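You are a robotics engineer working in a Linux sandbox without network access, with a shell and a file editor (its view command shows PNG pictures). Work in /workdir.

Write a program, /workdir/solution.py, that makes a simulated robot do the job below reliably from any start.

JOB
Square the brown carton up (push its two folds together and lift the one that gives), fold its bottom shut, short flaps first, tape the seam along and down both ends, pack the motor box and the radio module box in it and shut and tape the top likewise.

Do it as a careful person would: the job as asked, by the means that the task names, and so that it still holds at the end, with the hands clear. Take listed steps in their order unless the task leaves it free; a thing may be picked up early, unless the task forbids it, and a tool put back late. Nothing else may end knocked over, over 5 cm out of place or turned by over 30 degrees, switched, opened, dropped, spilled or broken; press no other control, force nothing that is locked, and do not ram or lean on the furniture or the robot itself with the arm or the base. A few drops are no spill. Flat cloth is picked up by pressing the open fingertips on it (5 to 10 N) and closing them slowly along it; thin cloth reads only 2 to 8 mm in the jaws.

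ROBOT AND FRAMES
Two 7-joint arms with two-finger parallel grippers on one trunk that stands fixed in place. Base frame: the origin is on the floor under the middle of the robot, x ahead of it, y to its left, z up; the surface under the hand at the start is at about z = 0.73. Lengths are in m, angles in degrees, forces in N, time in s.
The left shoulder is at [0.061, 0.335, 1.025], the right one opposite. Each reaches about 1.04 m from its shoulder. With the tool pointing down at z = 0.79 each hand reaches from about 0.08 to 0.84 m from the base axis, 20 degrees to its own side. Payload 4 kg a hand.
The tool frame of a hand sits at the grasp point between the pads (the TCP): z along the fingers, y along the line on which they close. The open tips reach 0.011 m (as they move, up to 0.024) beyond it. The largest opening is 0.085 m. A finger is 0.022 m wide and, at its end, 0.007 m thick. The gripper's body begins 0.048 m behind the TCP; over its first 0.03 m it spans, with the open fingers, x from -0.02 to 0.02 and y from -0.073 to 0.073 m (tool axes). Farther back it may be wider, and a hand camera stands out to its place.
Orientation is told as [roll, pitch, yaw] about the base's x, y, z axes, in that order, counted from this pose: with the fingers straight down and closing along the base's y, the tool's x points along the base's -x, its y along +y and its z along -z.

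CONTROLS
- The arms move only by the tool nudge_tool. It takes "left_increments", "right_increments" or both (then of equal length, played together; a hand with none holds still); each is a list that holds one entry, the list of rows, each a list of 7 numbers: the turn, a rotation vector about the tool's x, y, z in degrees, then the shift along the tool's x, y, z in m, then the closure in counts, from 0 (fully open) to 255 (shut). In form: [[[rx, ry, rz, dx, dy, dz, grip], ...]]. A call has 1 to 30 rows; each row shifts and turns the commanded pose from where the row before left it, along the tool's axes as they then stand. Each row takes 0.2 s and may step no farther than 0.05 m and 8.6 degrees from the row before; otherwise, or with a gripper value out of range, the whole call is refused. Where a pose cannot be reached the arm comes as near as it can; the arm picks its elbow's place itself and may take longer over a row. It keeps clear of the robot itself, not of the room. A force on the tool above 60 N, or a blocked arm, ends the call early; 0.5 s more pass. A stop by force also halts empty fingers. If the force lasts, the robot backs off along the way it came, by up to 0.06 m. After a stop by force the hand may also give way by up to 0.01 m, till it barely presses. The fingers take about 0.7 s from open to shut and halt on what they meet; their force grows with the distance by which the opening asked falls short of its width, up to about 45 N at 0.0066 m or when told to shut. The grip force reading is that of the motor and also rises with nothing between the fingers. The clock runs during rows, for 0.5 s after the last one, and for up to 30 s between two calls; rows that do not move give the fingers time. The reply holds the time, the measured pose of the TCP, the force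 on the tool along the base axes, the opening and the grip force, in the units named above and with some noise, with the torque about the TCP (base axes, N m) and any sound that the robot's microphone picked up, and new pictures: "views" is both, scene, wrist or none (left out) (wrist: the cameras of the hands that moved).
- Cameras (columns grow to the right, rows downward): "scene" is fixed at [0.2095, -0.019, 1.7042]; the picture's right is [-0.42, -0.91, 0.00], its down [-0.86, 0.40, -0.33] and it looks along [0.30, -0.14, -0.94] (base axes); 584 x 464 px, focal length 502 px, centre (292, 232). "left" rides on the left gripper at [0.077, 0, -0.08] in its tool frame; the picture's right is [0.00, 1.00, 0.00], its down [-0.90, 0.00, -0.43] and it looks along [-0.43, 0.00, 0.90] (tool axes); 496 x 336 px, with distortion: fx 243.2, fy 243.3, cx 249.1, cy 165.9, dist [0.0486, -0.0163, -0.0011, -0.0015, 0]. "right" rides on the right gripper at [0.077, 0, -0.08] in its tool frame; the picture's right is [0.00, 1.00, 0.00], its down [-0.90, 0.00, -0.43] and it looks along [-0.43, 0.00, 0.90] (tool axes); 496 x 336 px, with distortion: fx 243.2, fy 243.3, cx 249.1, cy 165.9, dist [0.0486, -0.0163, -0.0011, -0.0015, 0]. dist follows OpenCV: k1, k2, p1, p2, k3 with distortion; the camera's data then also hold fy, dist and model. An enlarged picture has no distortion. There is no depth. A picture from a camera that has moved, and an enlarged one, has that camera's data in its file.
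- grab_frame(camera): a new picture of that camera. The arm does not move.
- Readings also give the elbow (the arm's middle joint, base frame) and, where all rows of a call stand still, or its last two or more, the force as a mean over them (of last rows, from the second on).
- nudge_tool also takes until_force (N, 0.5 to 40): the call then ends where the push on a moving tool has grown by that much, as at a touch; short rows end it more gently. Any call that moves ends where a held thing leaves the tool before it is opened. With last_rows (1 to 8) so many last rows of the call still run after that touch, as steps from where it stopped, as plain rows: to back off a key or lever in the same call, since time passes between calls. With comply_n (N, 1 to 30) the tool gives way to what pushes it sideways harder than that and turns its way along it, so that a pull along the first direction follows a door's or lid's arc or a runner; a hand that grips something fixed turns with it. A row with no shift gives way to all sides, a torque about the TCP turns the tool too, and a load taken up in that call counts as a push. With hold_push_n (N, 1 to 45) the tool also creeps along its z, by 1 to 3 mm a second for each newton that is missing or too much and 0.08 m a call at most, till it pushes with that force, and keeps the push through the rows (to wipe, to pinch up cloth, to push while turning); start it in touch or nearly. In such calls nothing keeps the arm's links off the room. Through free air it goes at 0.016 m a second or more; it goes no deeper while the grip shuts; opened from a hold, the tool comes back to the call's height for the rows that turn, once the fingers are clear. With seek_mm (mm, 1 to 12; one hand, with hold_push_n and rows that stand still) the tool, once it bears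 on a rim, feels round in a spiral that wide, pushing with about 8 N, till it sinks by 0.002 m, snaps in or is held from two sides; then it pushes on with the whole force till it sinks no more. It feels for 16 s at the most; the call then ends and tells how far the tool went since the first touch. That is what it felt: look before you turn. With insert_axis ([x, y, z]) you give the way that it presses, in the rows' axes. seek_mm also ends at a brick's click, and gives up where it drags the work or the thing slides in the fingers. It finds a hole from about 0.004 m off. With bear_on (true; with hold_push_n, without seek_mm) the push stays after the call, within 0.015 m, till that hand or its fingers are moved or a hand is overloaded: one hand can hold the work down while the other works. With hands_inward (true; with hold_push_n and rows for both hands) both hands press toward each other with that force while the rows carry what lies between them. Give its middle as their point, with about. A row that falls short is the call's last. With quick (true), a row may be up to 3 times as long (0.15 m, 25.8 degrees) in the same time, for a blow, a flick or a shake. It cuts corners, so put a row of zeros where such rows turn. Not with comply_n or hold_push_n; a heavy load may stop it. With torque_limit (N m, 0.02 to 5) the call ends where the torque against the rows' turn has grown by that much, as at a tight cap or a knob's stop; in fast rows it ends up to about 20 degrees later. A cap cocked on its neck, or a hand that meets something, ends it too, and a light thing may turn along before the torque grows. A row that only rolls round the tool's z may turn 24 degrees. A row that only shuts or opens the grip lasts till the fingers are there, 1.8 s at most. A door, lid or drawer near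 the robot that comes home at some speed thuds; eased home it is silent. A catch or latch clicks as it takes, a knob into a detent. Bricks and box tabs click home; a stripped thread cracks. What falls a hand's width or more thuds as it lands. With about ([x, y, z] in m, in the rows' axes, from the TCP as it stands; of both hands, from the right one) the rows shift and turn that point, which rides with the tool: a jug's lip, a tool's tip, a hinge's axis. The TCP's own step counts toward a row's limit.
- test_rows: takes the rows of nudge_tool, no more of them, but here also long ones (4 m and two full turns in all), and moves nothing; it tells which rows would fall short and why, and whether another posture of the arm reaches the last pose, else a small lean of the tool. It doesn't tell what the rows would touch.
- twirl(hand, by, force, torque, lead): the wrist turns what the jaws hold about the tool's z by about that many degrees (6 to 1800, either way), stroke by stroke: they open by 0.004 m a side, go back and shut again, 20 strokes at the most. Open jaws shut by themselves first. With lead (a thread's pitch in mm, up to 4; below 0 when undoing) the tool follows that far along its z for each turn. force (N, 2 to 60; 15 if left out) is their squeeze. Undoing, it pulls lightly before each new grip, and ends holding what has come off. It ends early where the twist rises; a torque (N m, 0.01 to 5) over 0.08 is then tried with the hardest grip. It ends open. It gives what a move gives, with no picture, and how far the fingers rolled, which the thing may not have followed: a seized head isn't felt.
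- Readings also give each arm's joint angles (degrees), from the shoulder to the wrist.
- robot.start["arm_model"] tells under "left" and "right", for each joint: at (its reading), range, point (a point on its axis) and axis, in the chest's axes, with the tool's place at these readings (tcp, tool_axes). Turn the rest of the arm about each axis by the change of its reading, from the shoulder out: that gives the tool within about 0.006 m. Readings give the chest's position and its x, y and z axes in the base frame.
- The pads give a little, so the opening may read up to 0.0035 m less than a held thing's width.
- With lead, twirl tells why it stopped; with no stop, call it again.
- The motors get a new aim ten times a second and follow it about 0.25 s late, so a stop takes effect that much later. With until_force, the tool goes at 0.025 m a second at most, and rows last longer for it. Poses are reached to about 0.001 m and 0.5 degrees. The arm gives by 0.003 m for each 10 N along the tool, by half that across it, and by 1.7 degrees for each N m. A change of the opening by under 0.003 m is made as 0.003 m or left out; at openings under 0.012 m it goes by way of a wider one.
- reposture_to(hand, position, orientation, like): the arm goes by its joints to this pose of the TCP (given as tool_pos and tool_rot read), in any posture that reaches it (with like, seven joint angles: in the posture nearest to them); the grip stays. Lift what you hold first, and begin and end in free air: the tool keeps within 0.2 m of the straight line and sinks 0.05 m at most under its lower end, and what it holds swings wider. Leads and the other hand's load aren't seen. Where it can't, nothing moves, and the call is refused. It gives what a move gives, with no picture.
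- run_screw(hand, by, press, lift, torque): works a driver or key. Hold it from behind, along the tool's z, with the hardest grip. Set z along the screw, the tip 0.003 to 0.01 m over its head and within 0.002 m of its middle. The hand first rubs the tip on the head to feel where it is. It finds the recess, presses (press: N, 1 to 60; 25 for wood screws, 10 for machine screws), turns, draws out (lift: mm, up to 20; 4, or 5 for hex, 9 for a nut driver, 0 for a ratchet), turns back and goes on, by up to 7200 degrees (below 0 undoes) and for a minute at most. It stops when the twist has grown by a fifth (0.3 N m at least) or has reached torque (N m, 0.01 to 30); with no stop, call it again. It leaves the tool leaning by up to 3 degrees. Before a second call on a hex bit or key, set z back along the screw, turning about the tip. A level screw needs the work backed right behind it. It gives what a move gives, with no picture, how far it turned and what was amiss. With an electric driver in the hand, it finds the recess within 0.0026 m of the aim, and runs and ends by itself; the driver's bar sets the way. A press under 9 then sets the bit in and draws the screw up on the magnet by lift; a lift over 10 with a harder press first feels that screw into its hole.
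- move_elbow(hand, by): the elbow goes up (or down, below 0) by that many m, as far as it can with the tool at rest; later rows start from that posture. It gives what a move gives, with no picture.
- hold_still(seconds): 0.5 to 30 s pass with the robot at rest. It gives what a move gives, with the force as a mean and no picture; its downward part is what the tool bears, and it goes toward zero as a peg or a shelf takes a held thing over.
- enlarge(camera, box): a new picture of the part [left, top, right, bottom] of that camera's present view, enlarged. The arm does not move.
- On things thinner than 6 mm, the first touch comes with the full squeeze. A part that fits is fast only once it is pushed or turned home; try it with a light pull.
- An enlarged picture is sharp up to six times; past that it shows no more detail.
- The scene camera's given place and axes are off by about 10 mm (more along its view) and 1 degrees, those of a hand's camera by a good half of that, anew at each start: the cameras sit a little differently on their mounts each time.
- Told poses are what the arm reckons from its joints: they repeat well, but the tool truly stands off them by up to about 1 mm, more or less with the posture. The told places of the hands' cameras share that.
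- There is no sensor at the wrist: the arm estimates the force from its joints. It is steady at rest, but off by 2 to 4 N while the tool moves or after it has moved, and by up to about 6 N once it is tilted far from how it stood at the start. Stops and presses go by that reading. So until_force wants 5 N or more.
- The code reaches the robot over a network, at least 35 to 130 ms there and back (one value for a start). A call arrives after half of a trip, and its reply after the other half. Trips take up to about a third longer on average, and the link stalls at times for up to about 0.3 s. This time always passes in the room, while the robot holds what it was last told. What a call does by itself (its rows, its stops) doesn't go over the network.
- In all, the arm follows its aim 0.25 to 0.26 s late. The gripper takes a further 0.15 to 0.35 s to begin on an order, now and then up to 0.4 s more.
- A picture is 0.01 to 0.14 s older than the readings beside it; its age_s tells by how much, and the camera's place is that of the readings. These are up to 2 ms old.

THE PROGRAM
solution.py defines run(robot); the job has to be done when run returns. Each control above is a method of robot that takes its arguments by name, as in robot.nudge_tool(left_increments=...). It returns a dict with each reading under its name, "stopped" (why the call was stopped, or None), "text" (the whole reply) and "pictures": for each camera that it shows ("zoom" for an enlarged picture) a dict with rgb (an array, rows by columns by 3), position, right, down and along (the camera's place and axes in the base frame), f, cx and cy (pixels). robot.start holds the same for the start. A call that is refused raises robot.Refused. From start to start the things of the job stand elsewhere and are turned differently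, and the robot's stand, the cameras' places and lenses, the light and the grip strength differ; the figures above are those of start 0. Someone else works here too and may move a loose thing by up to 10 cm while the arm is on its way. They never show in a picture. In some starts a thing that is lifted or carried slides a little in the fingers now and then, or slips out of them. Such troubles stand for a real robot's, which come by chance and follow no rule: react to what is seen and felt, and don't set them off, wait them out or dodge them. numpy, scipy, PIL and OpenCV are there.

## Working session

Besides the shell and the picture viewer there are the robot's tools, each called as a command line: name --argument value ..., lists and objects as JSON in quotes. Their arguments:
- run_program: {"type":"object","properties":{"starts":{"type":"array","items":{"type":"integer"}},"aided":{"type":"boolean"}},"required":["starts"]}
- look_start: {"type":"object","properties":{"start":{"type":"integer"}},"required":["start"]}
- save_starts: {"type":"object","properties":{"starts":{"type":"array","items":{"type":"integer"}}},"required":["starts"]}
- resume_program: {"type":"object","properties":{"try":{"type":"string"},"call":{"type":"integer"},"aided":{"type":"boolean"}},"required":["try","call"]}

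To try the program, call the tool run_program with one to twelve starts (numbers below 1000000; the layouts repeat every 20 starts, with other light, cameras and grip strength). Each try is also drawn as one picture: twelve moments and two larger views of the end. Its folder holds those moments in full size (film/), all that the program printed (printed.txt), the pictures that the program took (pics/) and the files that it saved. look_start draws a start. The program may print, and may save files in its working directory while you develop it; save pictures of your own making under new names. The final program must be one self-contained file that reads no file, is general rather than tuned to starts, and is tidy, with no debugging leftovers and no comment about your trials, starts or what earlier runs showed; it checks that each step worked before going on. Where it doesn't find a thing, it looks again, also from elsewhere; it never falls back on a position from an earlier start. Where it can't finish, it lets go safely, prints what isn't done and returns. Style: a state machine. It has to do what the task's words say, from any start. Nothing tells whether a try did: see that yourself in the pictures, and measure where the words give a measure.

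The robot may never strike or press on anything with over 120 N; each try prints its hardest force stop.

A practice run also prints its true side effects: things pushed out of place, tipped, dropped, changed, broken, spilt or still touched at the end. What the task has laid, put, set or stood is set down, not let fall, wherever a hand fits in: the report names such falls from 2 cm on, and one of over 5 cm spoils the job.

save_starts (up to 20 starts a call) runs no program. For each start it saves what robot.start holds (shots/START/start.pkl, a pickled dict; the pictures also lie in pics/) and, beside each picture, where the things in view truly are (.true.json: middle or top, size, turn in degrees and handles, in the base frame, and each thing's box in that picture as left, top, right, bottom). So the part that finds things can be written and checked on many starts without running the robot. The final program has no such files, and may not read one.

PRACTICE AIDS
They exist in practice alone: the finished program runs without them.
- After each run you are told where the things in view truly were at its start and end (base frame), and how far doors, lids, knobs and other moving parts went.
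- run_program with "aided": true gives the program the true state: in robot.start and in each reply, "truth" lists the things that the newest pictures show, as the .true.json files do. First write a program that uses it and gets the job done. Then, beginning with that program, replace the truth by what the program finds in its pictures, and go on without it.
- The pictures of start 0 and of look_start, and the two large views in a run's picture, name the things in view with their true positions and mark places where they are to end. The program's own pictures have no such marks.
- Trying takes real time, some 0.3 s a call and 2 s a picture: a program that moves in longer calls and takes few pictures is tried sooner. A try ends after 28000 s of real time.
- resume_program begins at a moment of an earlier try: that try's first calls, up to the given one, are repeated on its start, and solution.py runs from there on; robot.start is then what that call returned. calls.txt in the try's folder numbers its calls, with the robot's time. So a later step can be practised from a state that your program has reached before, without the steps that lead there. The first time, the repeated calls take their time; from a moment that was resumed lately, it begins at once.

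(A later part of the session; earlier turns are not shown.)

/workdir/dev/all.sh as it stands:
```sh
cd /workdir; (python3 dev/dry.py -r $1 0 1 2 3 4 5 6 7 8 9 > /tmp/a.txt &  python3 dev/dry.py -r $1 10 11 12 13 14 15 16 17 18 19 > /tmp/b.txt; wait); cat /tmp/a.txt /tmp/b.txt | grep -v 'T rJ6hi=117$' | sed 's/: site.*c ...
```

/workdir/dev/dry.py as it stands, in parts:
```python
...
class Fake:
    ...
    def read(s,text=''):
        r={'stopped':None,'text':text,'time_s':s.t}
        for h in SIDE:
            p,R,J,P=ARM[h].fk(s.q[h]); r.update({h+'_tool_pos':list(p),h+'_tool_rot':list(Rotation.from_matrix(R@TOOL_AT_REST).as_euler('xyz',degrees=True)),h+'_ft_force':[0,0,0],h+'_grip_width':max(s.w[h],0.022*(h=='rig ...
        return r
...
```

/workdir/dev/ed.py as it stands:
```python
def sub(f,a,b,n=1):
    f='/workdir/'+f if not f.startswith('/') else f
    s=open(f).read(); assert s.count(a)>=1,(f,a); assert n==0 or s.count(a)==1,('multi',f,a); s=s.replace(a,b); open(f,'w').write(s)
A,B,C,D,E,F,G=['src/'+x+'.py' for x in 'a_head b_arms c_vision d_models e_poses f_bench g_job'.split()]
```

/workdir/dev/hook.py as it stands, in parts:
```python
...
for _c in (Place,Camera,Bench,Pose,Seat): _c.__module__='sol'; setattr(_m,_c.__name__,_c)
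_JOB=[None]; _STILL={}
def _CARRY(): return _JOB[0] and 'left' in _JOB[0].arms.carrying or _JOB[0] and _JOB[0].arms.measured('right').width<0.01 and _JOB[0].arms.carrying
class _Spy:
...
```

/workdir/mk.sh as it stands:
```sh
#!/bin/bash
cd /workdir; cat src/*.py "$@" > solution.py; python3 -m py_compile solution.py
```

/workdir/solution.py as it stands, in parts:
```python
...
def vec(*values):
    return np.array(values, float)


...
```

```bash
cd /workdir && python3 - <<'E'
exec(open('/workdir/dev/ed.py').read())
sub('dev/hook.py',"_JOB=[None]; _STILL={}","_JOB=[None]; _STILL={}\nArms.force=lambda self,hand: vec(*self.reading[hand+'_ft_force'])")
E
bash dev/all.sh 3 | grep -v rcarton=-14 | head -20; ./mk.sh; tail -5 solution.py; wc solution.py
```

```text
== 0
== 1
     put_gun_back:425/return_gun:524/guide_gun:454 rJ6hi=117
     U.tape:420/run_gun:494/guide_gun:454 rJ6hi=117
== 2
== 3
     put_gun_back:425/return_gun:524/guide_gun:454 rJ6hi=117
     U.tape:420/run_gun:498/swing:479/guide_gun:454 rleaf/cloth=5
== 4
     U.tape:420/run_gun:494/guide_gun:454 rJ6hi=117
== 5
== 6
     U.tape:420/run_gun:498/swing:479/guide_gun:454 rleaf/cloth=5
     U.put_gun_back:425/return_gun:524/guide_gun:454 rJ6hi=117
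== 7
     fold_short:375/lower:156 arms=14
     fold_short:376 arms=15
     fold_short:377 arms=14
     tape:419/pick_gun:472/guide_gun:454 rleaf/cloth=4
     put_gun_back:425/return_gun:528/guide_gun:454 rleaf/cloth=4
        return State.PACK


def run(robot):
    Job(robot).run(State.SURVEY)
 1730  9403 83951 solution.py
```

run_program --starts '[60,61,62,63,64,65,66,67,68,69]'

```text
start 60: the program ran to its end; ended at 1008 s after 581 calls; force stops 0; side effects: none; picture: runs/090_start60/film.png
truly, at the start (base frame, m): brown carton middle [0.425, -0.204, 0.732], turned -88.0 degrees; motor box middle [0.496, 0.079, 0.75], turned 68.0 degrees; brown carton inside top [0.383, -0.205, 0.803], turned -88.0 degrees; radio module box middle [0.693, 0.027, 0.746], turned 99.0 degrees; brown carton back top flap middle [0.513, -0.342, 0.741], turned to 0.0 degrees (shut 90.0, open 0.0); brown carton back wall middle [0.429, -0.344, 0.741], turned to 178.0 degrees (shut 90.0, open 0.0); brown carton front top flap middle [0.509, -0.202, 0.732], turned to 0.0 degrees (shut 90.0, open 0.0); brown carton back bottom flap middle [0.345, -0.346, 0.741], turned to 0.0 degrees (shut 90.0, open 0.0); brown carton left top flap middle [0.504, -0.172, 0.738], turned to 0.0 degrees (shut 90.0, open 0.0); brown carton left wall middle [0.424, -0.174, 0.738], turned to 2.0 degrees (shut 90.0, open 0.0); brown carton front bottom flap middle [0.341, -0.206, 0.732], turned to 0.0 degrees (shut 90.0, open 0.0); carton leaflet middle [0.827, -0.284, 0.863], turned -94.0 degrees; brown carton left bottom flap middle [0.345, -0.176, 0.738], turned to 0.0 degrees (shut 90.0, open 0.0); red tape gun middle [0.511, -0.629, 0.759], turned 0.0 degrees; folded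 orange t-shirt middle [0.49, 0.268, 0.761], turned -89.0 degrees; folded orange t-shirt middle [0.493, 0.272, 0.74], turned -91.0 degrees
truly, at the end (base frame, m): brown carton middle [0.508, -0.058, 0.78], turned 6.0 degrees; brown carton back top flap middle [0.52, -0.165, 0.828], turned to 90.1 degrees (shut 90.0, open 0.0); folded orange t-shirt middle [0.49, 0.268, 0.761], turned -89.0 degrees; brown carton left top flap middle [0.45, -0.136, 0.824], turned to 89.9 degrees (shut 90.0, open 0.0); brown carton back wall middle [0.524, -0.2, 0.78], turned to 90.2 degrees (shut 90.0, open 0.0); brown carton left wall middle [0.415, -0.14, 0.78], turned to 89.8 degrees (shut 90.0, open 0.0); brown carton right top flap middle [0.582, -0.122, 0.824], turned to 89.9 degrees (shut 90.0, open 0.0); brown carton front top flap middle [0.512, -0.093, 0.828], turned to 90.2 degrees (shut 90.0, open 0.0); red tape gun middle [0.51, -0.622, 0.759], turned -1.0 degrees; brown carton right wall middle [0.617, -0.118, 0.78], turned to 89.8 degrees (shut 90.0, open 0.0); brown carton front bottom flap middle [0.512, -0.093, 0.732], turned to 90.0 degrees (shut 90.0, open 0.0)
truly, parts that move: brown carton back top flap turns from 90 (shut) to 0 (open) degrees: 0 at the start, 0 to 90.3 on the way, 90.1 at the end; brown carton back wall turns from 90 (shut) to 0 (open) degrees: 178 at the start, 45 to 178 on the way, 90.2 at the end; brown carton front top flap turns from 90 (shut) to 0 (open) degrees: 0 at the start, -0.2 to 90.4 on the way, 90.2 at the end; brown carton back bottom flap turns from 90 (shut) to 0 (open) degrees: 0 at the start, 0 to 90.3 on the way, 90 at the end; brown carton left top flap turns from 90 (shut) to 0 (open) degrees: 0 at the start, 0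 to 118.8 on the way, 89.9 at the end; brown carton left wall turns from 90 (shut) to 0 (open) degrees: 2 at the start, 2 to 135 on the way, 89.8 at the end; brown carton front bottom flap turns from 90 (shut) to 0 (open) degrees: 0 at the start, -0.4 to 90.3 on the way, 90 at the end; brown carton left bottom flap turns from 90 (shut) to 0 (open) degrees: 0 at the start, 0 to 115.5 on the way, 89.7 at the end
find the things
move the boxes out of the way
lay the flat carton ready
square the carton up
stand the carton bottom up
stand the carton bottom up
fold the short flaps
fold the long flaps
tape the seam
put the tape gun back
check the tape
turn the carton upright
turn the carton upright
pack the boxes
pack the boxes
pack the boxes
fold the short flaps
fold the long flaps
tape the seam
put the tape gun back
check the tape
the carton is packed and taped

start 61: the program ran to its end; ended at 989 s after 594 calls; force stops 0; side effects: none; picture: runs/090_start61/film.png
truly, at the start (base frame, m): motor box middle [0.538, 0.138, 0.75], turned -90.0 degrees; brown carton inside top [0.273, -0.176, 0.803], turned -69.0 degrees; radio module box middle [0.466, -0.011, 0.746], turned 156.0 degrees; brown carton back top flap middle [0.441, -0.26, 0.741], turned to 0.0 degrees (shut 90.0, open 0.0); brown carton back wall middle [0.363, -0.291, 0.741], turned to 178.0 degrees (shut 90.0, open 0.0); carton leaflet middle [0.718, -0.246, 0.863], turned -97.0 degrees; red tape gun middle [0.393, -0.533, 0.759], turned 20.0 degrees; brown carton back bottom flap middle [0.285, -0.321, 0.741], turned to 0.0 degrees (shut 90.0, open 0.0); brown carton front top flap middle [0.39, -0.13, 0.732], turned to 0.0 degrees (shut 90.0, open 0.0); brown carton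 left top flap middle [0.376, -0.103, 0.738], turned to 0.0 degrees (shut 90.0, open 0.0); folded orange t-shirt middle [0.39, 0.318, 0.761], turned -89.0 degrees; brown carton left wall middle [0.301, -0.132, 0.738], turned to 2.0 degrees (shut 90.0, open 0.0); folded orange t-shirt middle [0.393, 0.322, 0.74], turned -91.0 degrees; brown carton front bottom flap middle [0.234, -0.191, 0.732], turned to 0.0 degrees (shut 90.0, open 0.0); brown carton left bottom flap middle [0.227, -0.161, 0.738], turned to 0.0 degrees (shut 90.0, open 0.0)
truly, at the end (base frame, m): brown carton middle [0.414, -0.037, 0.78], turned 16.0 degrees; folded orange t-shirt middle [0.39, 0.318, 0.761], turned -89.0 degrees; brown carton back top flap middle [0.447, -0.14, 0.828], turned to 90.0 degrees (shut 90.0, open 0.0); folded orange t-shirt middle [0.393, 0.322, 0.74], turned -91.0 degrees; red tape gun middle [0.39, -0.529, 0.759], turned 20.0 degrees; brown carton back wall middle [0.457, -0.174, 0.78], turned to 91.6 degrees (shut 90.0, open 0.0); brown carton left top flap middle [0.372, -0.123, 0.824], turned to 89.9 degrees (shut 90.0, open 0.0); brown carton right top flap middle [0.5, -0.088, 0.824], turned to 89.9 degrees (shut 90.0, open 0.0); brown carton front top flap middle [0.424, -0.072, 0.828], turned to 90.2 degrees (shut 90.0, open 0.0); carton leaflet middle [0.718, -0.246, 0.863], turned -97.0 degrees; brown carton left wall middle [0.338, -0.134, 0.78], turned to 88.4 degrees (shut 90.0, open 0.0); brown carton right wall middle [0.534, -0.078, 0.78], turned to 88.4 degrees (shut 90.0, open 0.0)
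truly, parts that move: brown carton back top flap turns from 90 (shut) to 0 (open) degrees: 0 at the start, 0 to 90.2 on the way, 90 at the end; brown carton back wall turns from 90 (shut) to 0 (open) degrees: 178 at the start, 45 to 178 on the way, 91.6 at the end; brown carton back bottom flap turns from 90 (shut) to 0 (open) degrees: 0 at the start, 0 to 90 on the way, 90 at the end; brown carton front top flap turns from 90 (shut) to 0 (open) degrees: 0 at the start, -0.8 to 90.3 on the way, 90.2 at the end; brown carton left top flap turns from 90 (shut) to 0 (open) degrees: 0 at the start, 0 to 115.2 on the way, 89.9 at the end; brown carton left wall turns from 90 (shut) to 0 (open) degrees: 2 at the start, 2 to 135 on the way, 88.4 at the end; brown carton front bottom flap turns from 90 (shut) to 0 (open) degrees: 0 at the start, 0 to 90 on the way, 90 at the end; brown carton left bottom flap turns from 90 (shut) to 0 (open) degrees: 0 at the start, 0 to 112.4 on the way, 89.7 at the end
find the things
move the boxes out of the way
lay the flat carton ready
square the carton up
stand the carton bottom up
stand the carton bottom up
fold the short flaps
fold the long flaps
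tape the seam
put the tape gun back
check the tape
turn the carton upright
turn the carton upright
pack the boxes
pack the boxes
pack the boxes
fold the short flaps
fold the long flaps
tape the seam
put the tape gun back
check the tape
the carton is packed and taped

start 62: the program ran to its end; ended at 1002 s after 602 calls; force stops 0; side effects: none; picture: runs/090_start62/film.png
truly, at the start (base frame, m): brown carton middle [0.482, -0.204, 0.732], turned -78.0 degrees; motor box middle [0.486, 0.175, 0.75], turned 149.0 degrees; brown carton inside top [0.441, -0.213, 0.803], turned -78.0 degrees; radio module box middle [0.508, 0.011, 0.746], turned 150.0 degrees; red tape gun middle [0.538, -0.5, 0.759], turned 3.0 degrees; brown carton back wall middle [0.511, -0.341, 0.741], turned to 178.0 degrees (shut 90.0, open 0.0); brown carton back top flap middle [0.593, -0.324, 0.741], turned to 0.0 degrees (shut 90.0, open 0.0); brown carton back bottom flap middle [0.429, -0.358, 0.741], turned to 0.0 degrees (shut 90.0, open 0.0); brown carton left wall middle [0.476, -0.174, 0.738], turned to 2.0 degrees (shut 90.0, open 0.0); brown carton left top flap middle [0.554, -0.158, 0.738], turned to 0.0 degrees (shut 90.0, open 0.0); brown carton left bottom flap middle [0.398, -0.191, 0.738], turned to 0.0 degrees (shut 90.0, open 0.0); brown carton front top flap middle [0.564, -0.187, 0.732], turned to 0.0 degrees (shut 90.0, open 0.0); brown carton front bottom flap middle [0.4, -0.221, 0.732], turned to 0.0 degrees (shut 90.0, open 0.0); folded orange t-shirt middle [0.54, 0.368, 0.761], turned -89.0 degrees; folded orange t-shirt middle [0.543, 0.372, 0.74], turned -91.0 degrees; carton leaflet middle [0.851, -0.214, 0.863], turned -83.0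 degrees
truly, at the end (base frame, m): brown carton middle [0.474, 0.072, 0.78], turned 15.0 degrees; folded orange t-shirt middle [0.54, 0.368, 0.761], turned -89.0 degrees; folded orange t-shirt middle [0.543, 0.372, 0.74], turned -91.0 degrees; red tape gun middle [0.541, -0.498, 0.759], turned 3.0 degrees; brown carton front top flap middle [0.483, 0.038, 0.828], turned to 90.3 degrees (shut 90.0, open 0.0); brown carton back top flap middle [0.503, -0.032, 0.828], turned to 90.1 degrees (shut 90.0, open 0.0); brown carton back wall middle [0.513, -0.066, 0.78], turned to 90.4 degrees (shut 90.0, open 0.0); brown carton left top flap middle [0.429, -0.014, 0.824], turned to 89.9 degrees (shut 90.0, open 0.0); brown carton right top flap middle [0.557, 0.02, 0.824], turned to 89.9 degrees (shut 90.0, open 0.0); brown carton left wall middle [0.395, -0.024, 0.78], turned to 89.6 degrees (shut 90.0, open 0.0)
truly, parts that move: brown carton back wall turns from 90 (shut) to 0 (open) degrees: 178 at the start, 45 to 178 on the way, 90.4 at the end; brown carton back top flap turns from 90 (shut) to 0 (open) degrees: 0 at the start, 0 to 90.3 on the way, 90.1 at the end; brown carton back bottom flap turns from 90 (shut) to 0 (open) degrees: 0 at the start, 0 to 90.3 on the way, 90 at the end; brown carton left wall turns from 90 (shut) to 0 (open) degrees: 2 at the start, 2 to 135 on the way, 89.6 at the end; brown carton left top flap turns from 90 (shut) to 0 (open) degrees: 0 at the start, 0 to 116.3 on the way, 89.9 at the end; brown carton left bottom flap turns from 90 (shut) to 0 (open) degrees: 0 at the start, 0 to 113.9 on the way, 89.7 at the end; brown carton front top flap turns from 90 (shut) to 0 (open) degrees: 0 at the start, -0.2 to 90.3 on the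 way, 90.3 at the end; brown carton front bottom flap turns from 90 (shut) to 0 (open) degrees: 0 at the start, 0 to 90.4 on the way, 90 at the end
find the things
move the boxes out of the way
lay the flat carton ready
square the carton up
stand the carton bottom up
stand the carton bottom up
fold the short flaps
fold the long flaps
fold the short flaps
fold the long flaps
tape the seam
put the tape gun back
check the tape
turn the carton upright
turn the carton upright
pack the boxes
pack the boxes
pack the boxes
fold the short flaps
fold the long flaps
tape the seam
put the tape gun back
check the tape
the carton is packed and taped

start 63: the program ran to its end; ended at 979 s after 581 calls; force stops 0; side effects: none; picture: runs/090_start63/film.png
truly, at the start (base frame, m): brown carton middle [0.364, -0.21, 0.732], turned -61.0 degrees; motor box middle [0.369, 0.031, 0.75], turned 178.0 degrees; brown carton inside top [0.327, -0.231, 0.803], turned -61.0 degrees; radio module box middle [0.475, 0.052, 0.746], turned 81.0 degrees; red tape gun middle [0.478, -0.52, 0.759], turned 22.0 degrees; brown carton back wall middle [0.433, -0.332, 0.741], turned to 178.0 degrees (shut 90.0, open 0.0); brown carton back bottom flap middle [0.36, -0.373, 0.741], turned to 0.0 degrees (shut 90.0, open 0.0); brown carton left top flap middle [0.418, -0.145, 0.738], turned to 0.0 degrees (shut 90.0, open 0.0); brown carton back top flap middle [0.506, -0.291, 0.741], turned to 0.0 degrees (shut 90.0, open 0.0); brown carton left wall middle [0.349, -0.184, 0.738], turned to 2.0 degrees (shut 90.0, open 0.0); brown carton front top flap middle [0.437, -0.169, 0.732], turned to 0.0 degrees (shut 90.0, open 0.0); folded orange t-shirt middle [0.39,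 0.318, 0.761], turned -89.0 degrees; brown carton left bottom flap middle [0.279, -0.224, 0.738], turned to 0.0 degrees (shut 90.0, open 0.0); brown carton front bottom flap middle [0.291, -0.252, 0.732], turned to 0.0 degrees (shut 90.0, open 0.0); folded orange t-shirt middle [0.393, 0.322, 0.74], turned -91.0 degrees; carton leaflet middle [0.723, -0.108, 0.863], turned -100.0 degrees
truly, at the end (base frame, m): brown carton middle [0.454, -0.046, 0.78], turned 13.0 degrees; brown carton back top flap middle [0.48, -0.151, 0.828], turned to 89.9 degrees (shut 90.0, open 0.0); red tape gun middle [0.481, -0.514, 0.759], turned 21.0 degrees; brown carton back wall middle [0.488, -0.186, 0.78], turned to 90.4 degrees (shut 90.0, open 0.0); brown carton left top flap middle [0.407, -0.132, 0.824], turned to 89.9 degrees (shut 90.0, open 0.0); brown carton right top flap middle [0.535, -0.101, 0.824], turned to 89.9 degrees (shut 90.0, open 0.0); brown carton front top flap middle [0.462, -0.081, 0.828], turned to 90.3 degrees (shut 90.0, open 0.0); brown carton left wall middle [0.372, -0.14, 0.78], turned to 89.6 degrees (shut 90.0, open 0.0); brown carton right wall middle [0.57, -0.093, 0.78], turned to 89.6 degrees (shut 90.0, open 0.0); brown carton front bottom flap middle [0.462, -0.081, 0.732], turned to 90.0 degrees (shut 90.0, open 0.0); carton leaflet middle [0.723, -0.108, 0.863], turned -100.0 degrees
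truly, parts that move: brown carton back wall turns from 90 (shut) to 0 (open) degrees: 178 at the start, 45 to 178 on the way, 90.4 at the end; brown carton back bottom flap turns from 90 (shut) to 0 (open) degrees: 0 at the start, 0 to 90.3 on the way, 90 at the end; brown carton left top flap turns from 90 (shut) to 0 (open) degrees: 0 at the start, 0 to 118.9 on the way, 89.9 at the end; brown carton back top flap turns from 90 (shut) to 0 (open) degrees: 0 at the start, -0.2 to 90.3 on the way, 89.9 at the end; brown carton left wall turns from 90 (shut) to 0 (open) degrees: 2 at the start, 2 to 135 on the way, 89.6 at the end; brown carton front top flap turns from 90 (shut) to 0 (open) degrees: 0 at the start, -0.2 to 90.4 on the way, 90.3 at the end; brown carton left bottom flap turns from 90 (shut) to 0 (open) degrees: 0 at the start, 0 to 114 on the way, 89.7 at the end; brown carton front bottom flap turns from 90 (shut) to 0 (open) degrees: 0 at the start, 0 to 90.4 on the way, 90 at the end
find the things
move the boxes out of the way
lay the flat carton ready
square the carton up
stand the carton bottom up
stand the carton bottom up
fold the short flaps
fold the long flaps
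tape the seam
put the tape gun back
check the tape
turn the carton upright
turn the carton upright
pack the boxes
pack the boxes
pack the boxes
fold the short flaps
fold the long flaps
tape the seam
put the tape gun back
check the tape
the carton is packed and taped

start 64: the program ran to its end; ended at 980 s after 571 calls; force stops 0; side effects: none; picture: runs/090_start64/film.png
truly, at the start (base frame, m): brown carton middle [0.507, -0.187, 0.732], turned -113.0 degrees; motor box middle [0.402, 0.012, 0.75], turned 140.0 degrees; brown carton inside top [0.468, -0.17, 0.803], turned -113.0 degrees; radio module box middle [0.572, 0.041, 0.746], turned -52.0 degrees; brown carton back wall middle [0.453, -0.316, 0.741], turned to 178.0 degrees (shut 90.0, open 0.0); brown carton back bottom flap middle [0.376, -0.283, 0.741], turned to 0.0 degrees (shut 90.0, open 0.0); brown carton back top flap middle [0.53, -0.348, 0.741], turned to 0.0 degrees (shut 90.0, open 0.0); folded orange t-shirt middle [0.44, 0.318, 0.761], turned -89.0 degrees; brown carton left wall middle [0.519, -0.159, 0.738], turned to 2.0 degrees (shut 90.0, open 0.0); folded orange t-shirt middle [0.443, 0.322, 0.74], turned -91.0 degrees; brown carton front bottom flap middle [0.43, -0.154, 0.732], turned to 0.0 degrees (shut 90.0, open 0.0); brown carton front top flap middle [0.584, -0.219, 0.732], turned to 0.0 degrees (shut 90.0, open 0.0); brown carton left bottom flap middle [0.445, -0.128, 0.738], turned to 0.0 degrees (shut 90.0, open 0.0); brown carton left top flap middle [0.592, -0.19, 0.738], turned to 0.0 degrees (shut 90.0, open 0.0); red tape gun middle [0.493, -0.527, 0.759], turned -4.0 degrees; carton leaflet middle [0.794, -0.288, 0.863], turned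 -84.0 degrees
truly, at the end (base frame, m): brown carton middle [0.464, -0.009, 0.78], turned 13.0 degrees; folded orange t-shirt middle [0.44, 0.318, 0.761], turned -89.0 degrees; folded orange t-shirt middle [0.443, 0.322, 0.74], turned -91.0 degrees; red tape gun middle [0.497, -0.526, 0.759], turned -4.0 degrees; brown carton back top flap middle [0.491, -0.113, 0.828], turned to 90.1 degrees (shut 90.0, open 0.0); brown carton back wall middle [0.499, -0.148, 0.78], turned to 91.5 degrees (shut 90.0, open 0.0); brown carton left top flap middle [0.417, -0.093, 0.824], turned to 89.9 degrees (shut 90.0, open 0.0); brown carton left wall middle [0.382, -0.102, 0.78], turned to 88.5 degrees (shut 90.0, open 0.0); brown carton right top flap middle [0.546, -0.065, 0.824], turned to 89.9 degrees (shut 90.0, open 0.0); brown carton front top flap middle [0.472, -0.044, 0.828], turned to 90.3 degrees (shut 90.0, open 0.0); carton leaflet middle [0.794, -0.288, 0.863], turned -84.0 degrees; brown carton right wall middle [0.581, -0.056, 0.78], turned to 88.5 degrees (shut 90.0, open 0.0)
truly, parts that move: brown carton back wall turns from 90 (shut) to 0 (open) degrees: 178 at the start, 45 to 178 on the way, 91.5 at the end; brown carton back bottom flap turns from 90 (shut) to 0 (open) degrees: 0 at the start, -0.3 to 90.3 on the way, 90 at the end; brown carton back top flap turns from 90 (shut) to 0 (open) degrees: 0 at the start, -0.4 to 90.3 on the way, 90.1 at the end; brown carton left wall turns from 90 (shut) to 0 (open) degrees: 2 at the start, 2 to 135 on the way, 88.5 at the end; brown carton front bottom flap turns from 90 (shut) to 0 (open) degrees: 0 at the start, -0.1 to 90.3 on the way, 90 at the end; brown carton front top flap turns from 90 (shut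) to 0 (open) degrees: 0 at the start, -0.3 to 90.4 on the way, 90.3 at the end; brown carton left bottom flap turns from 90 (shut) to 0 (open) degrees: 0 at the start, 0 to 115.6 on the way, 89.7 at the end; brown carton left top flap turns from 90 (shut) to 0 (open) degrees: 0 at the start, 0 to 116 on the way, 89.9 at the end
find the things
move the boxes out of the way
lay the flat carton ready
square the carton up
stand the carton bottom up
stand the carton bottom up
fold the short flaps
fold the long flaps
tape the seam
put the tape gun back
check the tape
turn the carton upright
turn the carton upright
pack the boxes
pack the boxes
pack the boxes
fold the short flaps
fold the long flaps
tape the seam
put the tape gun back
check the tape
the carton is packed and taped

start 65: the program ran to its end; ended at 1027 s after 594 calls; force stops 0; side effects: none; picture: runs/090_start65/film.png
truly, at the start (base frame, m): brown carton middle [0.5, -0.119, 0.732], turned -77.0 degrees; motor box middle [0.599, 0.222, 0.75], turned 98.0 degrees; brown carton inside top [0.459, -0.129, 0.803], turned -77.0 degrees; radio module box middle [0.47, 0.084, 0.746], turned -9.0 degrees; brown carton back wall middle [0.533, -0.255, 0.741], turned to 178.0 degrees (shut 90.0, open 0.0); brown carton back bottom flap middle [0.451, -0.275, 0.741], turned to 0.0 degrees (shut 90.0, open 0.0); brown carton back top flap middle [0.614, -0.235, 0.741], turned to 0.0 degrees (shut 90.0, open 0.0); brown carton left wall middle [0.493, -0.09, 0.738], turned to 2.0 degrees (shut 90.0, open 0.0); brown carton front bottom flap middle [0.418, -0.138, 0.732], turned to 0.0 degrees (shut 90.0, open 0.0); brown carton left bottom flap middle [0.415, -0.108, 0.738],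 turned to 0.0 degrees (shut 90.0, open 0.0); brown carton front top flap middle [0.582, -0.099, 0.732], turned to 0.0 degrees (shut 90.0, open 0.0); brown carton left top flap middle [0.571, -0.071, 0.738], turned to 0.0 degrees (shut 90.0, open 0.0); carton leaflet middle [0.745, -0.115, 0.863], turned -80.0 degrees; folded orange t-shirt middle [0.44, 0.418, 0.761], turned -89.0 degrees; red tape gun middle [0.46, -0.476, 0.759], turned 23.0 degrees; folded orange t-shirt middle [0.443, 0.422, 0.74], turned -91.0 degrees
truly, at the end (base frame, m): brown carton middle [0.44, 0.031, 0.78], turned 18.0 degrees; red tape gun middle [0.464, -0.475, 0.759], turned 24.0 degrees; brown carton back top flap middle [0.477, -0.071, 0.828], turned to 90.1 degrees (shut 90.0, open 0.0); brown carton back wall middle [0.488, -0.105, 0.78], turned to 91.3 degrees (shut 90.0, open 0.0); brown carton left top flap middle [0.401, -0.057, 0.824], turned to 89.9 degrees (shut 90.0, open 0.0); brown carton left wall middle [0.367, -0.069, 0.78], turned to 88.7 degrees (shut 90.0, open 0.0); brown carton right top flap middle [0.527, -0.017, 0.824], turned to 89.9 degrees (shut 90.0, open 0.0); brown carton front top flap middle [0.451, -0.003, 0.828], turned to 90.3 degrees (shut 90.0, open 0.0)
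truly, parts that move: brown carton back wall turns from 90 (shut) to 0 (open) degrees: 178 at the start, 45 to 178 on the way, 91.3 at the end; brown carton back bottom flap turns from 90 (shut) to 0 (open) degrees: 0 at the start, 0 to 90.3 on the way, 90 at the end; brown carton back top flap turns from 90 (shut) to 0 (open) degrees: 0 at the start, -0.7 to 90.3 on the way, 90.1 at the end; brown carton left wall turns from 90 (shut) to 0 (open) degrees: 2 at the start, 2 to 135 on the way, 88.7 at the end; brown carton front bottom flap turns from 90 (shut) to 0 (open) degrees: 0 at the start, 0 to 90.3 on the way, 90 at the end; brown carton left bottom flap turns from 90 (shut) to 0 (open) degrees: 0 at the start, 0 to 118.8 on the way, 89.7 at the end; brown carton front top flap turns from 90 (shut) to 0 (open) degrees: 0 at the start, -0.7 to 90.3 on the way, 90.3 at the end; brown carton left top flap turns from 90 (shut) to 0 (open) degrees: 0 at the start, 0 to 113.5 on the way, 89.9 at the end
find the things
move the boxes out of the way
setback: a hand met something on its way down
move the boxes out of the way
lay the flat carton ready
square the carton up
stand the carton bottom up
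stand the carton bottom up
fold the short flaps
fold the long flaps
tape the seam
put the tape gun back
check the tape
turn the carton upright
turn the carton upright
pack the boxes
pack the boxes
pack the boxes
fold the short flaps
fold the long flaps
tape the seam
put the tape gun back
check the tape
the carton is packed and taped

start 66: the program ran to its end; ended at 925 s after 560 calls; force stops 0; side effects: none; picture: runs/090_start66/film.png
truly, at the start (base frame, m): brown carton middle [0.479, -0.089, 0.732], turned -132.0 degrees; motor box middle [0.322, 0.106, 0.75], turned 63.0 degrees; brown carton inside top [0.447, -0.061, 0.803], turned -132.0 degrees; radio module box middle [0.477, 0.125, 0.746], turned 143.0 degrees; brown carton back top flap middle [0.448, -0.249, 0.741], turned to 0.0 degrees (shut 90.0, open 0.0); brown carton back wall middle [0.385, -0.193, 0.741], turned to 178.0 degrees (shut 90.0, open 0.0); red tape gun middle [0.462, -0.431, 0.759], turned 30.0 degrees; brown carton front top flap middle [0.541, -0.144, 0.732], turned to 0.0 degrees (shut 90.0, open 0.0); brown carton left bottom flap middle [0.439, -0.013, 0.738], turned to 0.0 degrees (shut 90.0, open 0.0); brown carton left top flap middle [0.558, -0.119, 0.738], turned to 0.0 degrees (shut 90.0, open 0.0); brown carton left wall middle [0.499, -0.066, 0.738], turned to 2.0 degrees (shut 90.0, open 0.0); brown carton back bottom flap middle [0.323, -0.137, 0.741], turned to 0.0 degrees (shut 90.0, open 0.0); brown carton front bottom flap middle [0.416, -0.033, 0.732], turned to 0.0 degrees (shut 90.0, open 0.0); brown carton right bottom flap middle [0.306, -0.162, 0.734], turned to -0.0 degrees (shut 90.0, open 0.0); folded orange t-shirt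 middle [0.39, 0.418, 0.761], turned -89.0 degrees; carton leaflet middle [0.766, -0.161, 0.863], turned -88.0 degrees
truly, at the end (base frame, m): brown carton middle [0.441, 0.111, 0.78], turned 17.0 degrees; red tape gun middle [0.462, -0.428, 0.759], turned 29.0 degrees; brown carton front top flap middle [0.451, 0.076, 0.828], turned to 90.3 degrees (shut 90.0, open 0.0); brown carton right top flap middle [0.526, 0.061, 0.824], turned to 89.9 degrees (shut 90.0, open 0.0); brown carton left top flap middle [0.399, 0.024, 0.824], turned to 89.9 degrees (shut 90.0, open 0.0); brown carton right wall middle [0.56, 0.071, 0.78], turned to 88.8 degrees (shut 90.0, open 0.0); brown carton back top flap middle [0.474, 0.008, 0.828], turned to 90.1 degrees (shut 90.0, open 0.0); brown carton front bottom flap middle [0.451, 0.076, 0.732], turned to 90.0 degrees (shut 90.0, open 0.0); brown carton back wall middle [0.485, -0.026, 0.78], turned to 91.2 degrees (shut 90.0, open 0.0); carton leaflet middle [0.766, -0.161, 0.863], turned -88.0 degrees
truly, parts that move: brown carton back top flap turns from 90 (shut) to 0 (open) degrees: 0 at the start, -0.3 to 90.3 on the way, 90.1 at the end; brown carton back wall turns from 90 (shut) to 0 (open) degrees: 178 at the start, 45 to 178 on the way, 91.2 at the end; brown carton front top flap turns from 90 (shut) to 0 (open) degrees: 0 at the start, 0 to 90.3 on the way, 90.3 at the end; brown carton left bottom flap turns from 90 (shut) to 0 (open) degrees: 0 at the start, 0 to 110.6 on the way, 89.7 at the end; brown carton left top flap turns from 90 (shut) to 0 (open) degrees: 0 at the start, 0 to 116.4 on the way, 89.9 at the end; brown carton left wall turns from 90 (shut) to 0 (open) degrees: 2 at the start, 2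 to 135 on the way, 88.8 at the end; brown carton back bottom flap turns from 90 (shut) to 0 (open) degrees: 0 at the start, 0 to 90.3 on the way, 90 at the end; brown carton front bottom flap turns from 90 (shut) to 0 (open) degrees: 0 at the start, 0 to 90.3 on the way, 90 at the end
find the things
move the boxes out of the way
lay the flat carton ready
square the carton up
stand the carton bottom up
stand the carton bottom up
fold the short flaps
fold the long flaps
tape the seam
put the tape gun back
check the tape
turn the carton upright
turn the carton upright
pack the boxes
pack the boxes
pack the boxes
fold the short flaps
fold the long flaps
tape the seam
put the tape gun back
check the tape
the carton is packed and taped

start 67: the program ran to its end; ended at 1039 s after 593 calls; force stops 0; side effects: none; picture: runs/090_start67/film.png
truly, at the start (base frame, m): brown carton middle [0.328, -0.105, 0.732], turned -97.0 degrees; motor box middle [0.464, 0.113, 0.75], turned 70.0 degrees; brown carton inside top [0.286, -0.1, 0.803], turned -97.0 degrees; radio module box middle [0.311, 0.097, 0.746], turned -174.0 degrees; brown carton back top flap middle [0.395, -0.254, 0.741], turned to 0.0 degrees (shut 90.0, open 0.0); carton leaflet middle [0.645, -0.132, 0.863], turned -89.0 degrees; brown carton back wall middle [0.311, -0.244, 0.741], turned to 178.0 degrees (shut 90.0, open 0.0); brown carton front top flap middle [0.411, -0.115, 0.732], turned to 0.0 degrees (shut 90.0, open 0.0); brown carton left top flap middle [0.411, -0.085, 0.738], turned to 0.0 degrees (shut 90.0, open 0.0); red tape gun middle [0.518, -0.494, 0.759], turned -7.0 degrees; brown carton left wall middle [0.332, -0.075, 0.738], turned to 2.0 degrees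 (shut 90.0, open 0.0); brown carton back bottom flap middle [0.228, -0.234, 0.741], turned to 0.0 degrees (shut 90.0, open 0.0); brown carton front bottom flap middle [0.245, -0.095, 0.732], turned to 0.0 degrees (shut 90.0, open 0.0); brown carton left bottom flap middle [0.252, -0.066, 0.738], turned to 0.0 degrees (shut 90.0, open 0.0); folded orange t-shirt middle [0.39, 0.418, 0.761], turned -89.0 degrees; folded orange t-shirt middle [0.393, 0.422, 0.74], turned -91.0 degrees
truly, at the end (base frame, m): brown carton middle [0.428, 0.232, 0.78], turned 2.0 degrees; brown carton front top flap middle [0.429, 0.196, 0.828], turned to 90.3 degrees (shut 90.0, open 0.0); folded orange t-shirt middle [0.39, 0.418, 0.761], turned -89.0 degrees; brown carton right top flap middle [0.497, 0.162, 0.824], turned to 89.9 degrees (shut 90.0, open 0.0); brown carton left top flap middle [0.365, 0.158, 0.824], turned to 89.9 degrees (shut 90.0, open 0.0); folded orange t-shirt middle [0.393, 0.422, 0.74], turned -91.0 degrees; red tape gun middle [0.517, -0.495, 0.759], turned -8.0 degrees; brown carton back top flap middle [0.433, 0.124, 0.828], turned to 90.1 degrees (shut 90.0, open 0.0); brown carton right wall middle [0.533, 0.163, 0.78], turned to 89.2 degrees (shut 90.0, open 0.0); brown carton left wall middle [0.329, 0.157, 0.78], turned to 89.2 degrees (shut 90.0, open 0.0); carton leaflet middle [0.645, -0.132, 0.863], turned -89.0 degrees; brown carton back wall middle [0.434, 0.088, 0.78], turned to 90.8 degrees (shut 90.0, open 0.0)
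truly, parts that move: brown carton back top flap turns from 90 (shut) to 0 (open) degrees: 0 at the start, -1.1 to 90.3 on the way, 90.1 at the end; brown carton back wall turns from 90 (shut) to 0 (open) degrees: 178 at the start, 45 to 178 on the way, 90.8 at the end; brown carton front top flap turns from 90 (shut) to 0 (open) degrees: 0 at the start, -1 to 90.3 on the way, 90.3 at the end; brown carton left top flap turns from 90 (shut) to 0 (open) degrees: 0 at the start, 0 to 116.1 on the way, 89.9 at the end; brown carton left wall turns from 90 (shut) to 0 (open) degrees: 2 at the start, 2 to 135 on the way, 89.2 at the end; brown carton back bottom flap turns from 90 (shut) to 0 (open) degrees: 0 at the start, -1.5 to 90.3 on the way, 90 at the end; brown carton front bottom flap turns from 90 (shut) to 0 (open) degrees: 0 at the start, -1.6 to 90.3 on the way, 90 at the end; brown carton left bottom flap turns from 90 (shut) to 0 (open) degrees: 0 at the start, 0 to 107.7 on the way, 89.7 at the end
find the things
move the boxes out of the way
lay the flat carton ready
square the carton up
stand the carton bottom up
stand the carton bottom up
fold the short flaps
fold the long flaps
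tape the seam
put the tape gun back
check the tape
turn the carton upright
turn the carton upright
pack the boxes
pack the boxes
pack the boxes
fold the short flaps
fold the long flaps
tape the seam
put the tape gun back
check the tape
the carton is packed and taped

start 68: the program ran to its end; ended at 1053 s after 614 calls; force stops 0; side effects: none; picture: runs/090_start68/film.png
truly, at the start (base frame, m): brown carton middle [0.369, -0.286, 0.732], turned -56.0 degrees; motor box middle [0.313, -0.011, 0.75], turned 163.0 degrees; brown carton inside top [0.334, -0.309, 0.803], turned -56.0 degrees; radio module box middle [0.475, 0.04, 0.746], turned 114.0 degrees; brown carton left top flap middle [0.418, -0.216, 0.738], turned to 0.0 degrees (shut 90.0, open 0.0); brown carton front top flap middle [0.438, -0.239, 0.732], turned to 0.0 degrees (shut 90.0, open 0.0); brown carton left wall middle [0.352, -0.261, 0.738], turned to 2.0 degrees (shut 90.0, open 0.0); red tape gun middle [0.519, -0.647, 0.759], turned -4.0 degrees; brown carton back bottom flap middle [0.378, -0.449, 0.741], turned to 0.0 degrees (shut 90.0, open 0.0); brown carton back wall middle [0.447, -0.402, 0.741], turned to 178.0 degrees (shut 90.0, open 0.0); brown carton left bottom flap middle [0.286, -0.306, 0.738], turned to 0.0 degrees (shut 90.0, open 0.0); folded orange t-shirt middle [0.44, 0.268, 0.761], turned -89.0 degrees; brown carton front bottom flap middle [0.299, -0.333, 0.732], turned to 0.0 degrees (shut 90.0, open 0.0); folded orange t-shirt middle [0.443, 0.272, 0.74], turned -91.0 degrees; brown carton back top flap middle [0.517, -0.355, 0.741], turned to 0.0 degrees (shut 90.0, open 0.0); carton leaflet middle [0.729, -0.195, 0.863], turned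 -93.0 degrees
truly, at the end (base frame, m): brown carton middle [0.467, -0.097, 0.78], turned 7.0 degrees; brown carton back top flap middle [0.482, -0.204, 0.828], turned to 89.9 degrees (shut 90.0, open 0.0); brown carton left top flap middle [0.411, -0.177, 0.824], turned to 89.7 degrees (shut 90.0, open 0.0); brown carton back wall middle [0.486, -0.24, 0.78], turned to 90.3 degrees (shut 90.0, open 0.0); folded orange t-shirt middle [0.44, 0.268, 0.761], turned -89.0 degrees; brown carton right top flap middle [0.542, -0.16, 0.824], turned to 89.7 degrees (shut 90.0, open 0.0); brown carton front top flap middle [0.472, -0.133, 0.828], turned to 90.1 degrees (shut 90.0, open 0.0); folded orange t-shirt middle [0.443, 0.272, 0.74], turned -91.0 degrees; brown carton left wall middle [0.376, -0.181, 0.78], turned to 89.7 degrees (shut 90.0, open 0.0); brown carton right wall middle [0.578, -0.156, 0.78], turned to 89.7 degrees (shut 90.0, open 0.0); carton leaflet middle [0.729, -0.195, 0.863], turned -93.0 degrees; red tape gun middle [0.516, -0.646, 0.759], turned -5.0 degrees
truly, parts that move: brown carton left top flap turns from 90 (shut) to 0 (open) degrees: 0 at the start, 0 to 114.8 on the way, 89.7 at the end; brown carton front top flap turns from 90 (shut) to 0 (open) degrees: 0 at the start, -0.1 to 90.1 on the way, 90.1 at the end; brown carton left wall turns from 90 (shut) to 0 (open) degrees: 2 at the start, 2 to 135 on the way, 89.7 at the end; brown carton back bottom flap turns from 90 (shut) to 0 (open) degrees: 0 at the start, 0 to 90.2 on the way, 90 at the end; brown carton back wall turns from 90 (shut) to 0 (open) degrees: 178 at the start, 45 to 178 on the way, 90.3 at the end; brown carton left bottom flap turns from 90 (shut) to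 0 (open) degrees: 0 at the start, 0 to 109.7 on the way, 89.7 at the end; brown carton front bottom flap turns from 90 (shut) to 0 (open) degrees: 0 at the start, 0 to 90.3 on the way, 90 at the end; brown carton back top flap turns from 90 (shut) to 0 (open) degrees: 0 at the start, -0.6 to 90.1 on the way, 89.9 at the end
find the things
move the boxes out of the way
lay the flat carton ready
square the carton up
stand the carton bottom up
square the carton up
stand the carton bottom up
stand the carton bottom up
fold the short flaps
fold the long flaps
tape the seam
put the tape gun back
check the tape
turn the carton upright
turn the carton upright
pack the boxes
pack the boxes
pack the boxes
fold the short flaps
fold the long flaps
tape the seam
put the tape gun back
check the tape
the carton is packed and taped

start 69: the program ran to its end; ended at 1160 s after 715 calls; force stops 0; side effects: none; picture: runs/090_start69/film.png
truly, at the start (base frame, m): brown carton middle [0.475, 0.038, 0.732], turned -99.0 degrees; motor box middle [0.573, 0.195, 0.75], turned -92.0 degrees; brown carton inside top [0.434, 0.045, 0.803], turned -99.0 degrees; radio module box middle [0.465, 0.263, 0.746], turned -168.0 degrees; brown carton back top flap middle [0.535, -0.114, 0.741], turned to 0.0 degrees (shut 90.0, open 0.0); brown carton back wall middle [0.452, -0.1, 0.741], turned to 178.0 degrees (shut 90.0, open 0.0); brown carton front top flap middle [0.558, 0.024, 0.732], turned to 0.0 degrees (shut 90.0, open 0.0); brown carton left top flap middle [0.559, 0.054, 0.738], turned to 0.0 degrees (shut 90.0, open 0.0); brown carton back bottom flap middle [0.369, -0.086, 0.741], turned to 0.0 degrees (shut 90.0, open 0.0); brown carton left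 wall middle [0.48, 0.068, 0.738], turned to 2.0 degrees (shut 90.0, open 0.0); folded orange t-shirt middle [0.54, 0.468, 0.761], turned -89.0 degrees; brown carton front bottom flap middle [0.392, 0.052, 0.732], turned to 0.0 degrees (shut 90.0, open 0.0); brown carton left bottom flap middle [0.401, 0.081, 0.738], turned to 0.0 degrees (shut 90.0, open 0.0); carton leaflet middle [0.839, 0.029, 0.863], turned -84.0 degrees; red tape gun middle [0.573, -0.449, 0.759], turned 9.0 degrees
truly, at the end (base frame, m): brown carton middle [0.476, 0.133, 0.78], turned 14.0 degrees; folded orange t-shirt middle [0.54, 0.468, 0.761], turned -89.0 degrees; red tape gun middle [0.574, -0.444, 0.759], turned 8.0 degrees; brown carton front top flap middle [0.485, 0.098, 0.828], turned to 90.1 degrees (shut 90.0, open 0.0); brown carton right top flap middle [0.558, 0.08, 0.824], turned to 89.8 degrees (shut 90.0, open 0.0); brown carton left top flap middle [0.43, 0.047, 0.824], turned to 89.8 degrees (shut 90.0, open 0.0); brown carton back top flap middle [0.503, 0.029, 0.828], turned to 90.0 degrees (shut 90.0, open 0.0); brown carton right wall middle [0.593, 0.089, 0.78], turned to 89.8 degrees (shut 90.0, open 0.0); brown carton front bottom flap middle [0.485, 0.098, 0.732], turned to 90.0 degrees (shut 90.0, open 0.0); brown carton left wall middle [0.396, 0.038, 0.78], turned to 89.8 degrees (shut 90.0, open 0.0)
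truly, parts that move: brown carton back top flap turns from 90 (shut) to 0 (open) degrees: 0 at the start, -0.1 to 90.1 on the way, 90 at the end; brown carton back wall turns from 90 (shut) to 0 (open) degrees: 178 at the start, 45 to 178 on the way, 90.2 at the end; brown carton front top flap turns from 90 (shut) to 0 (open) degrees: 0 at the start, -1 to 90.2 on the way, 90.1 at the end; brown carton left top flap turns from 90 (shut) to 0 (open) degrees: 0 at the start, 0 to 111.7 on the way, 89.8 at the end; brown carton back bottom flap turns from 90 (shut) to 0 (open) degrees: 0 at the start, 0 to 90.3 on the way, 90 at the end; brown carton left wall turns from 90 (shut) to 0 (open) degrees: 2 at the start, 2 to 135 on the way, 89.8 at the end; brown carton front bottom flap turns from 90 (shut) to 0 (open) degrees: 0 at the start, 0 to 90.3 on the way, 90 at the end; brown carton left bottom flap turns from 90 (shut) to 0 (open) degrees: 0 at the start, 0 to 113.2 on the way, 89.7 at the end
find the things
move the boxes out of the way
lay the flat carton ready
square the carton up
stand the carton bottom up
setback: an arm was stopped: stopped in row 5 (right hand): the arm was blocked (upper arm on something outside); the commanded pose is now the measured one
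stand the carton bottom up
setback: an arm was stopped: stopped in row 5 (right hand): the arm was blocked (upper arm on something outside); the commanded pose is now the measured one
stand the carton bottom up
setback: an arm was stopped: stopped in row 5 (right hand): the arm was blocked (upper arm on something outside); the commanded pose is now the measured one
stand the carton bottom up
setback: an arm was stopped: stopped in row 5 (right hand): the arm was blocked (upper arm on something outside); the commanded pose is now the measured one
stand the carton bottom up
setback: an arm was stopped: stopped in row 5 (right hand): the arm was blocked (upper arm on something outside); the commanded pose is now the measured one
stand the carton bottom up
setback: an arm was stopped: stopped in row 5 (right hand): the arm was blocked (upper arm on something outside); the commanded pose is now the measured one
stand the carton bottom up
stand the carton bottom up
fold the short flaps
fold the long flaps
tape the seam
put the tape gun back
check the tape
turn the carton upright
turn the carton upright
pack the boxes
pack the boxes
setback: the motor box has moved
pack the boxes
pack the boxes
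fold the short flaps
fold the long flaps
tape the seam
put the tape gun back
check the tape
the carton is packed and taped
```

```bash
cd /workdir; ls runs/090_start69 | head; grep -n "" runs/090_start69/calls.txt | sed -n 95,175p | cut -c1-170
```

```text
calls.txt
film
film.png
pics
printed.txt
solution.py
95:95 134.5 s nudge_tool
96:96 136.7 s nudge_tool
97:97 138.4 s nudge_tool
98:98 138.5 s grab_frame
99:99 138.6 s grab_frame
100:100 140.6 s nudge_tool
101:101 141.9 s nudge_tool
102:102 142.0 s grab_frame
103:103 142.1 s grab_frame
104:104 146.4 s nudge_tool
105:105 146.5 s grab_frame
106:106 146.6 s grab_frame
107:107 148.6 s nudge_tool
108:108 155.2 s nudge_tool
109:109 156.7 s nudge_tool
110:110 158.3 s nudge_tool
111:111 159.7 s nudge_tool
112:112 159.7 s grab_frame
113:113 159.8 s grab_frame
114:114 160.9 s nudge_tool
115:115 162.7 s nudge_tool
116:116 164.0 s nudge_tool
117:117 164.1 s grab_frame
118:118 164.2 s grab_frame
119:119 168.8 s nudge_tool
120:120 170.8 s nudge_tool
121:121 177.3 s nudge_tool
122:122 178.5 s nudge_tool
123:123 183.9 s nudge_tool
124:124 186.8 s nudge_tool
125:125 188.8 s nudge_tool
126:126 195.8 s nudge_tool
127:127 197.3 s nudge_tool
128:128 202.4 s nudge_tool
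129:129 205.2 s nudge_tool
130:130 206.6 s nudge_tool
131:131 208.2 s nudge_tool
132:132 209.5 s nudge_tool
133:133 210.7 s nudge_tool
134:134 211.5 s nudge_tool
135:135 212.6 s nudge_tool
136:136 213.4 s nudge_tool
137:137 213.5 s grab_frame
138:138 213.6 s grab_frame
139:139 215.8 s nudge_tool
140:140 217.3 s nudge_tool
141:141 218.9 s move_elbow
142:142 220.8 s nudge_tool
143:143 222.7 s nudge_tool
144:144 223.4 s nudge_tool
145:145 225.1 s nudge_tool
146:146 226.3 s move_elbow
147:147 228.0 s nudge_tool
148:148 229.2 s nudge_tool
149:149 230.0 s nudge_tool
150:150 231.1 s nudge_tool
151:151 231.9 s nudge_tool
152:152 234.0 s nudge_tool
153:153 235.9 s nudge_tool
154:154 236.0 s grab_frame
155:155 236.1 s grab_frame
156:156 238.7 s nudge_tool
157:157 240.3 s nudge_tool
158:158 241.8 s move_elbow
159:159 243.6 s nudge_tool
160:160 244.8 s move_elbow
161:161 246.7 s nudge_tool
162:162 248.2 s nudge_tool
163:163 249.9 s nudge_tool
164:164 251.1 s move_elbow
165:165 252.7 s nudge_tool
166:166 253.9 s nudge_tool
167:167 254.6 s nudge_tool
168:168 255.8 s nudge_tool
169:169 256.6 s nudge_tool
170:170 258.6 s nudge_tool
171:171 261.1 s nudge_tool
172:172 261.1 s grab_frame
173:173 261.2 s grab_frame
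174:174 264.2 s nudge_tool
175:175 265.8 s nudge_tool
```

View /workdir/runs/090_start69/film.png

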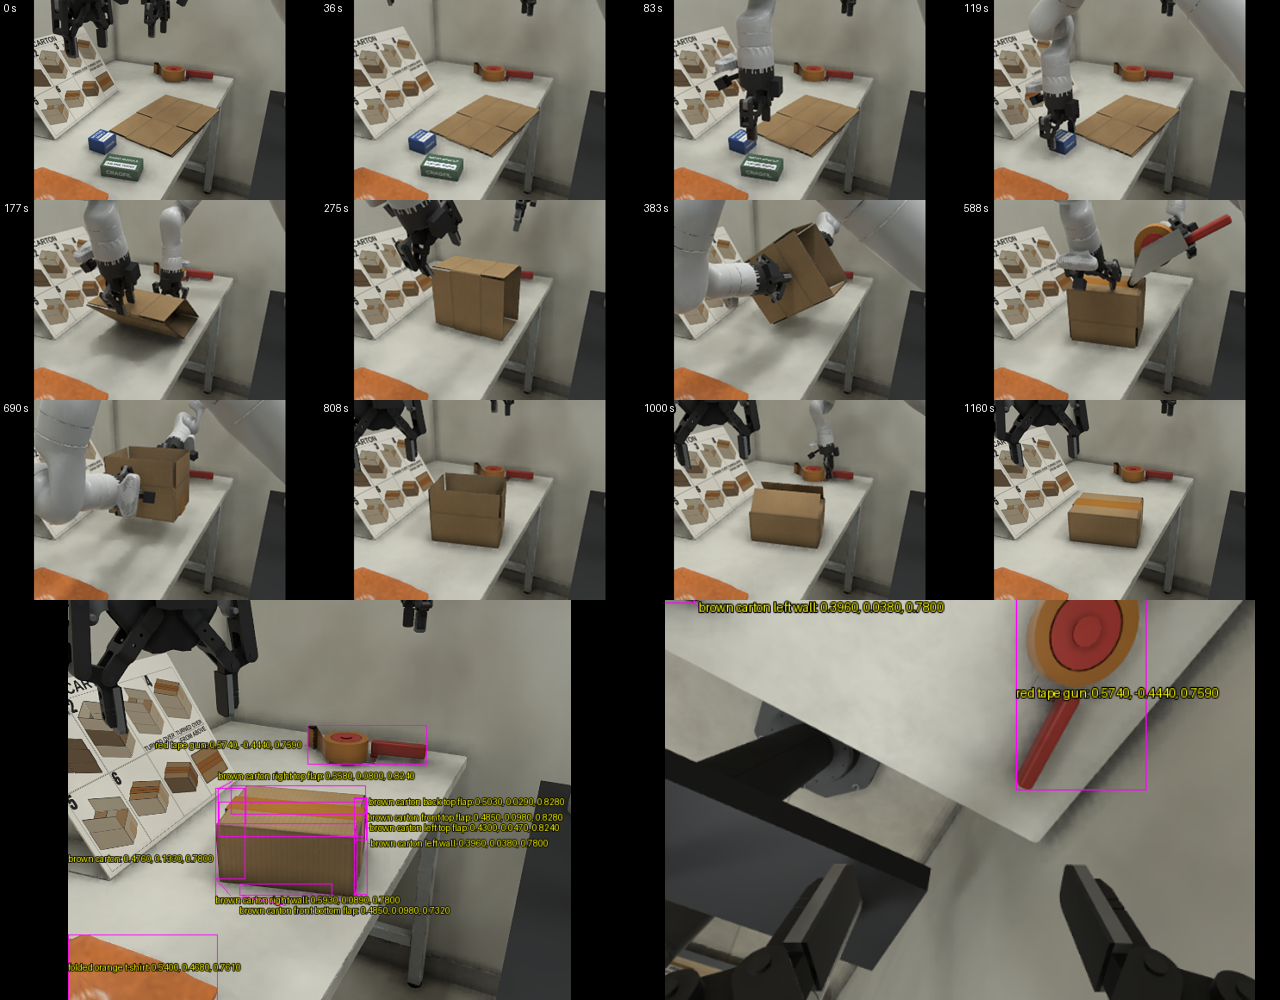

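```bash
cd /workdir && cat > dev/x.py <<'E'
_MAXSET=2
E
./mk.sh dev/hook.py dev/x.py; cat dev/t_rows.py
```

```text
exec(open('/workdir/dev/t_tape.py').read().split("def show")[0])
R=pickle.load(open(f'/workdir/runs/{args[0]}/rows.pkl','rb')); lo,hi=map(int,args[1].split('-')); h=args[2]
np.set_printoptions(precision=3)
for n,before,rows,after,stop in R:
    if lo<=n<=hi and h in rows[0]:
        p=Pose(*rows[-1][h]); print(n,len(rows),'to',p.point,'z',p.axes[:,2].round(2),'x',p.axes[:,0].round(2),'wrist',p.wrist,[int(q) for q in after[h]],(stop or '')[:30])
```

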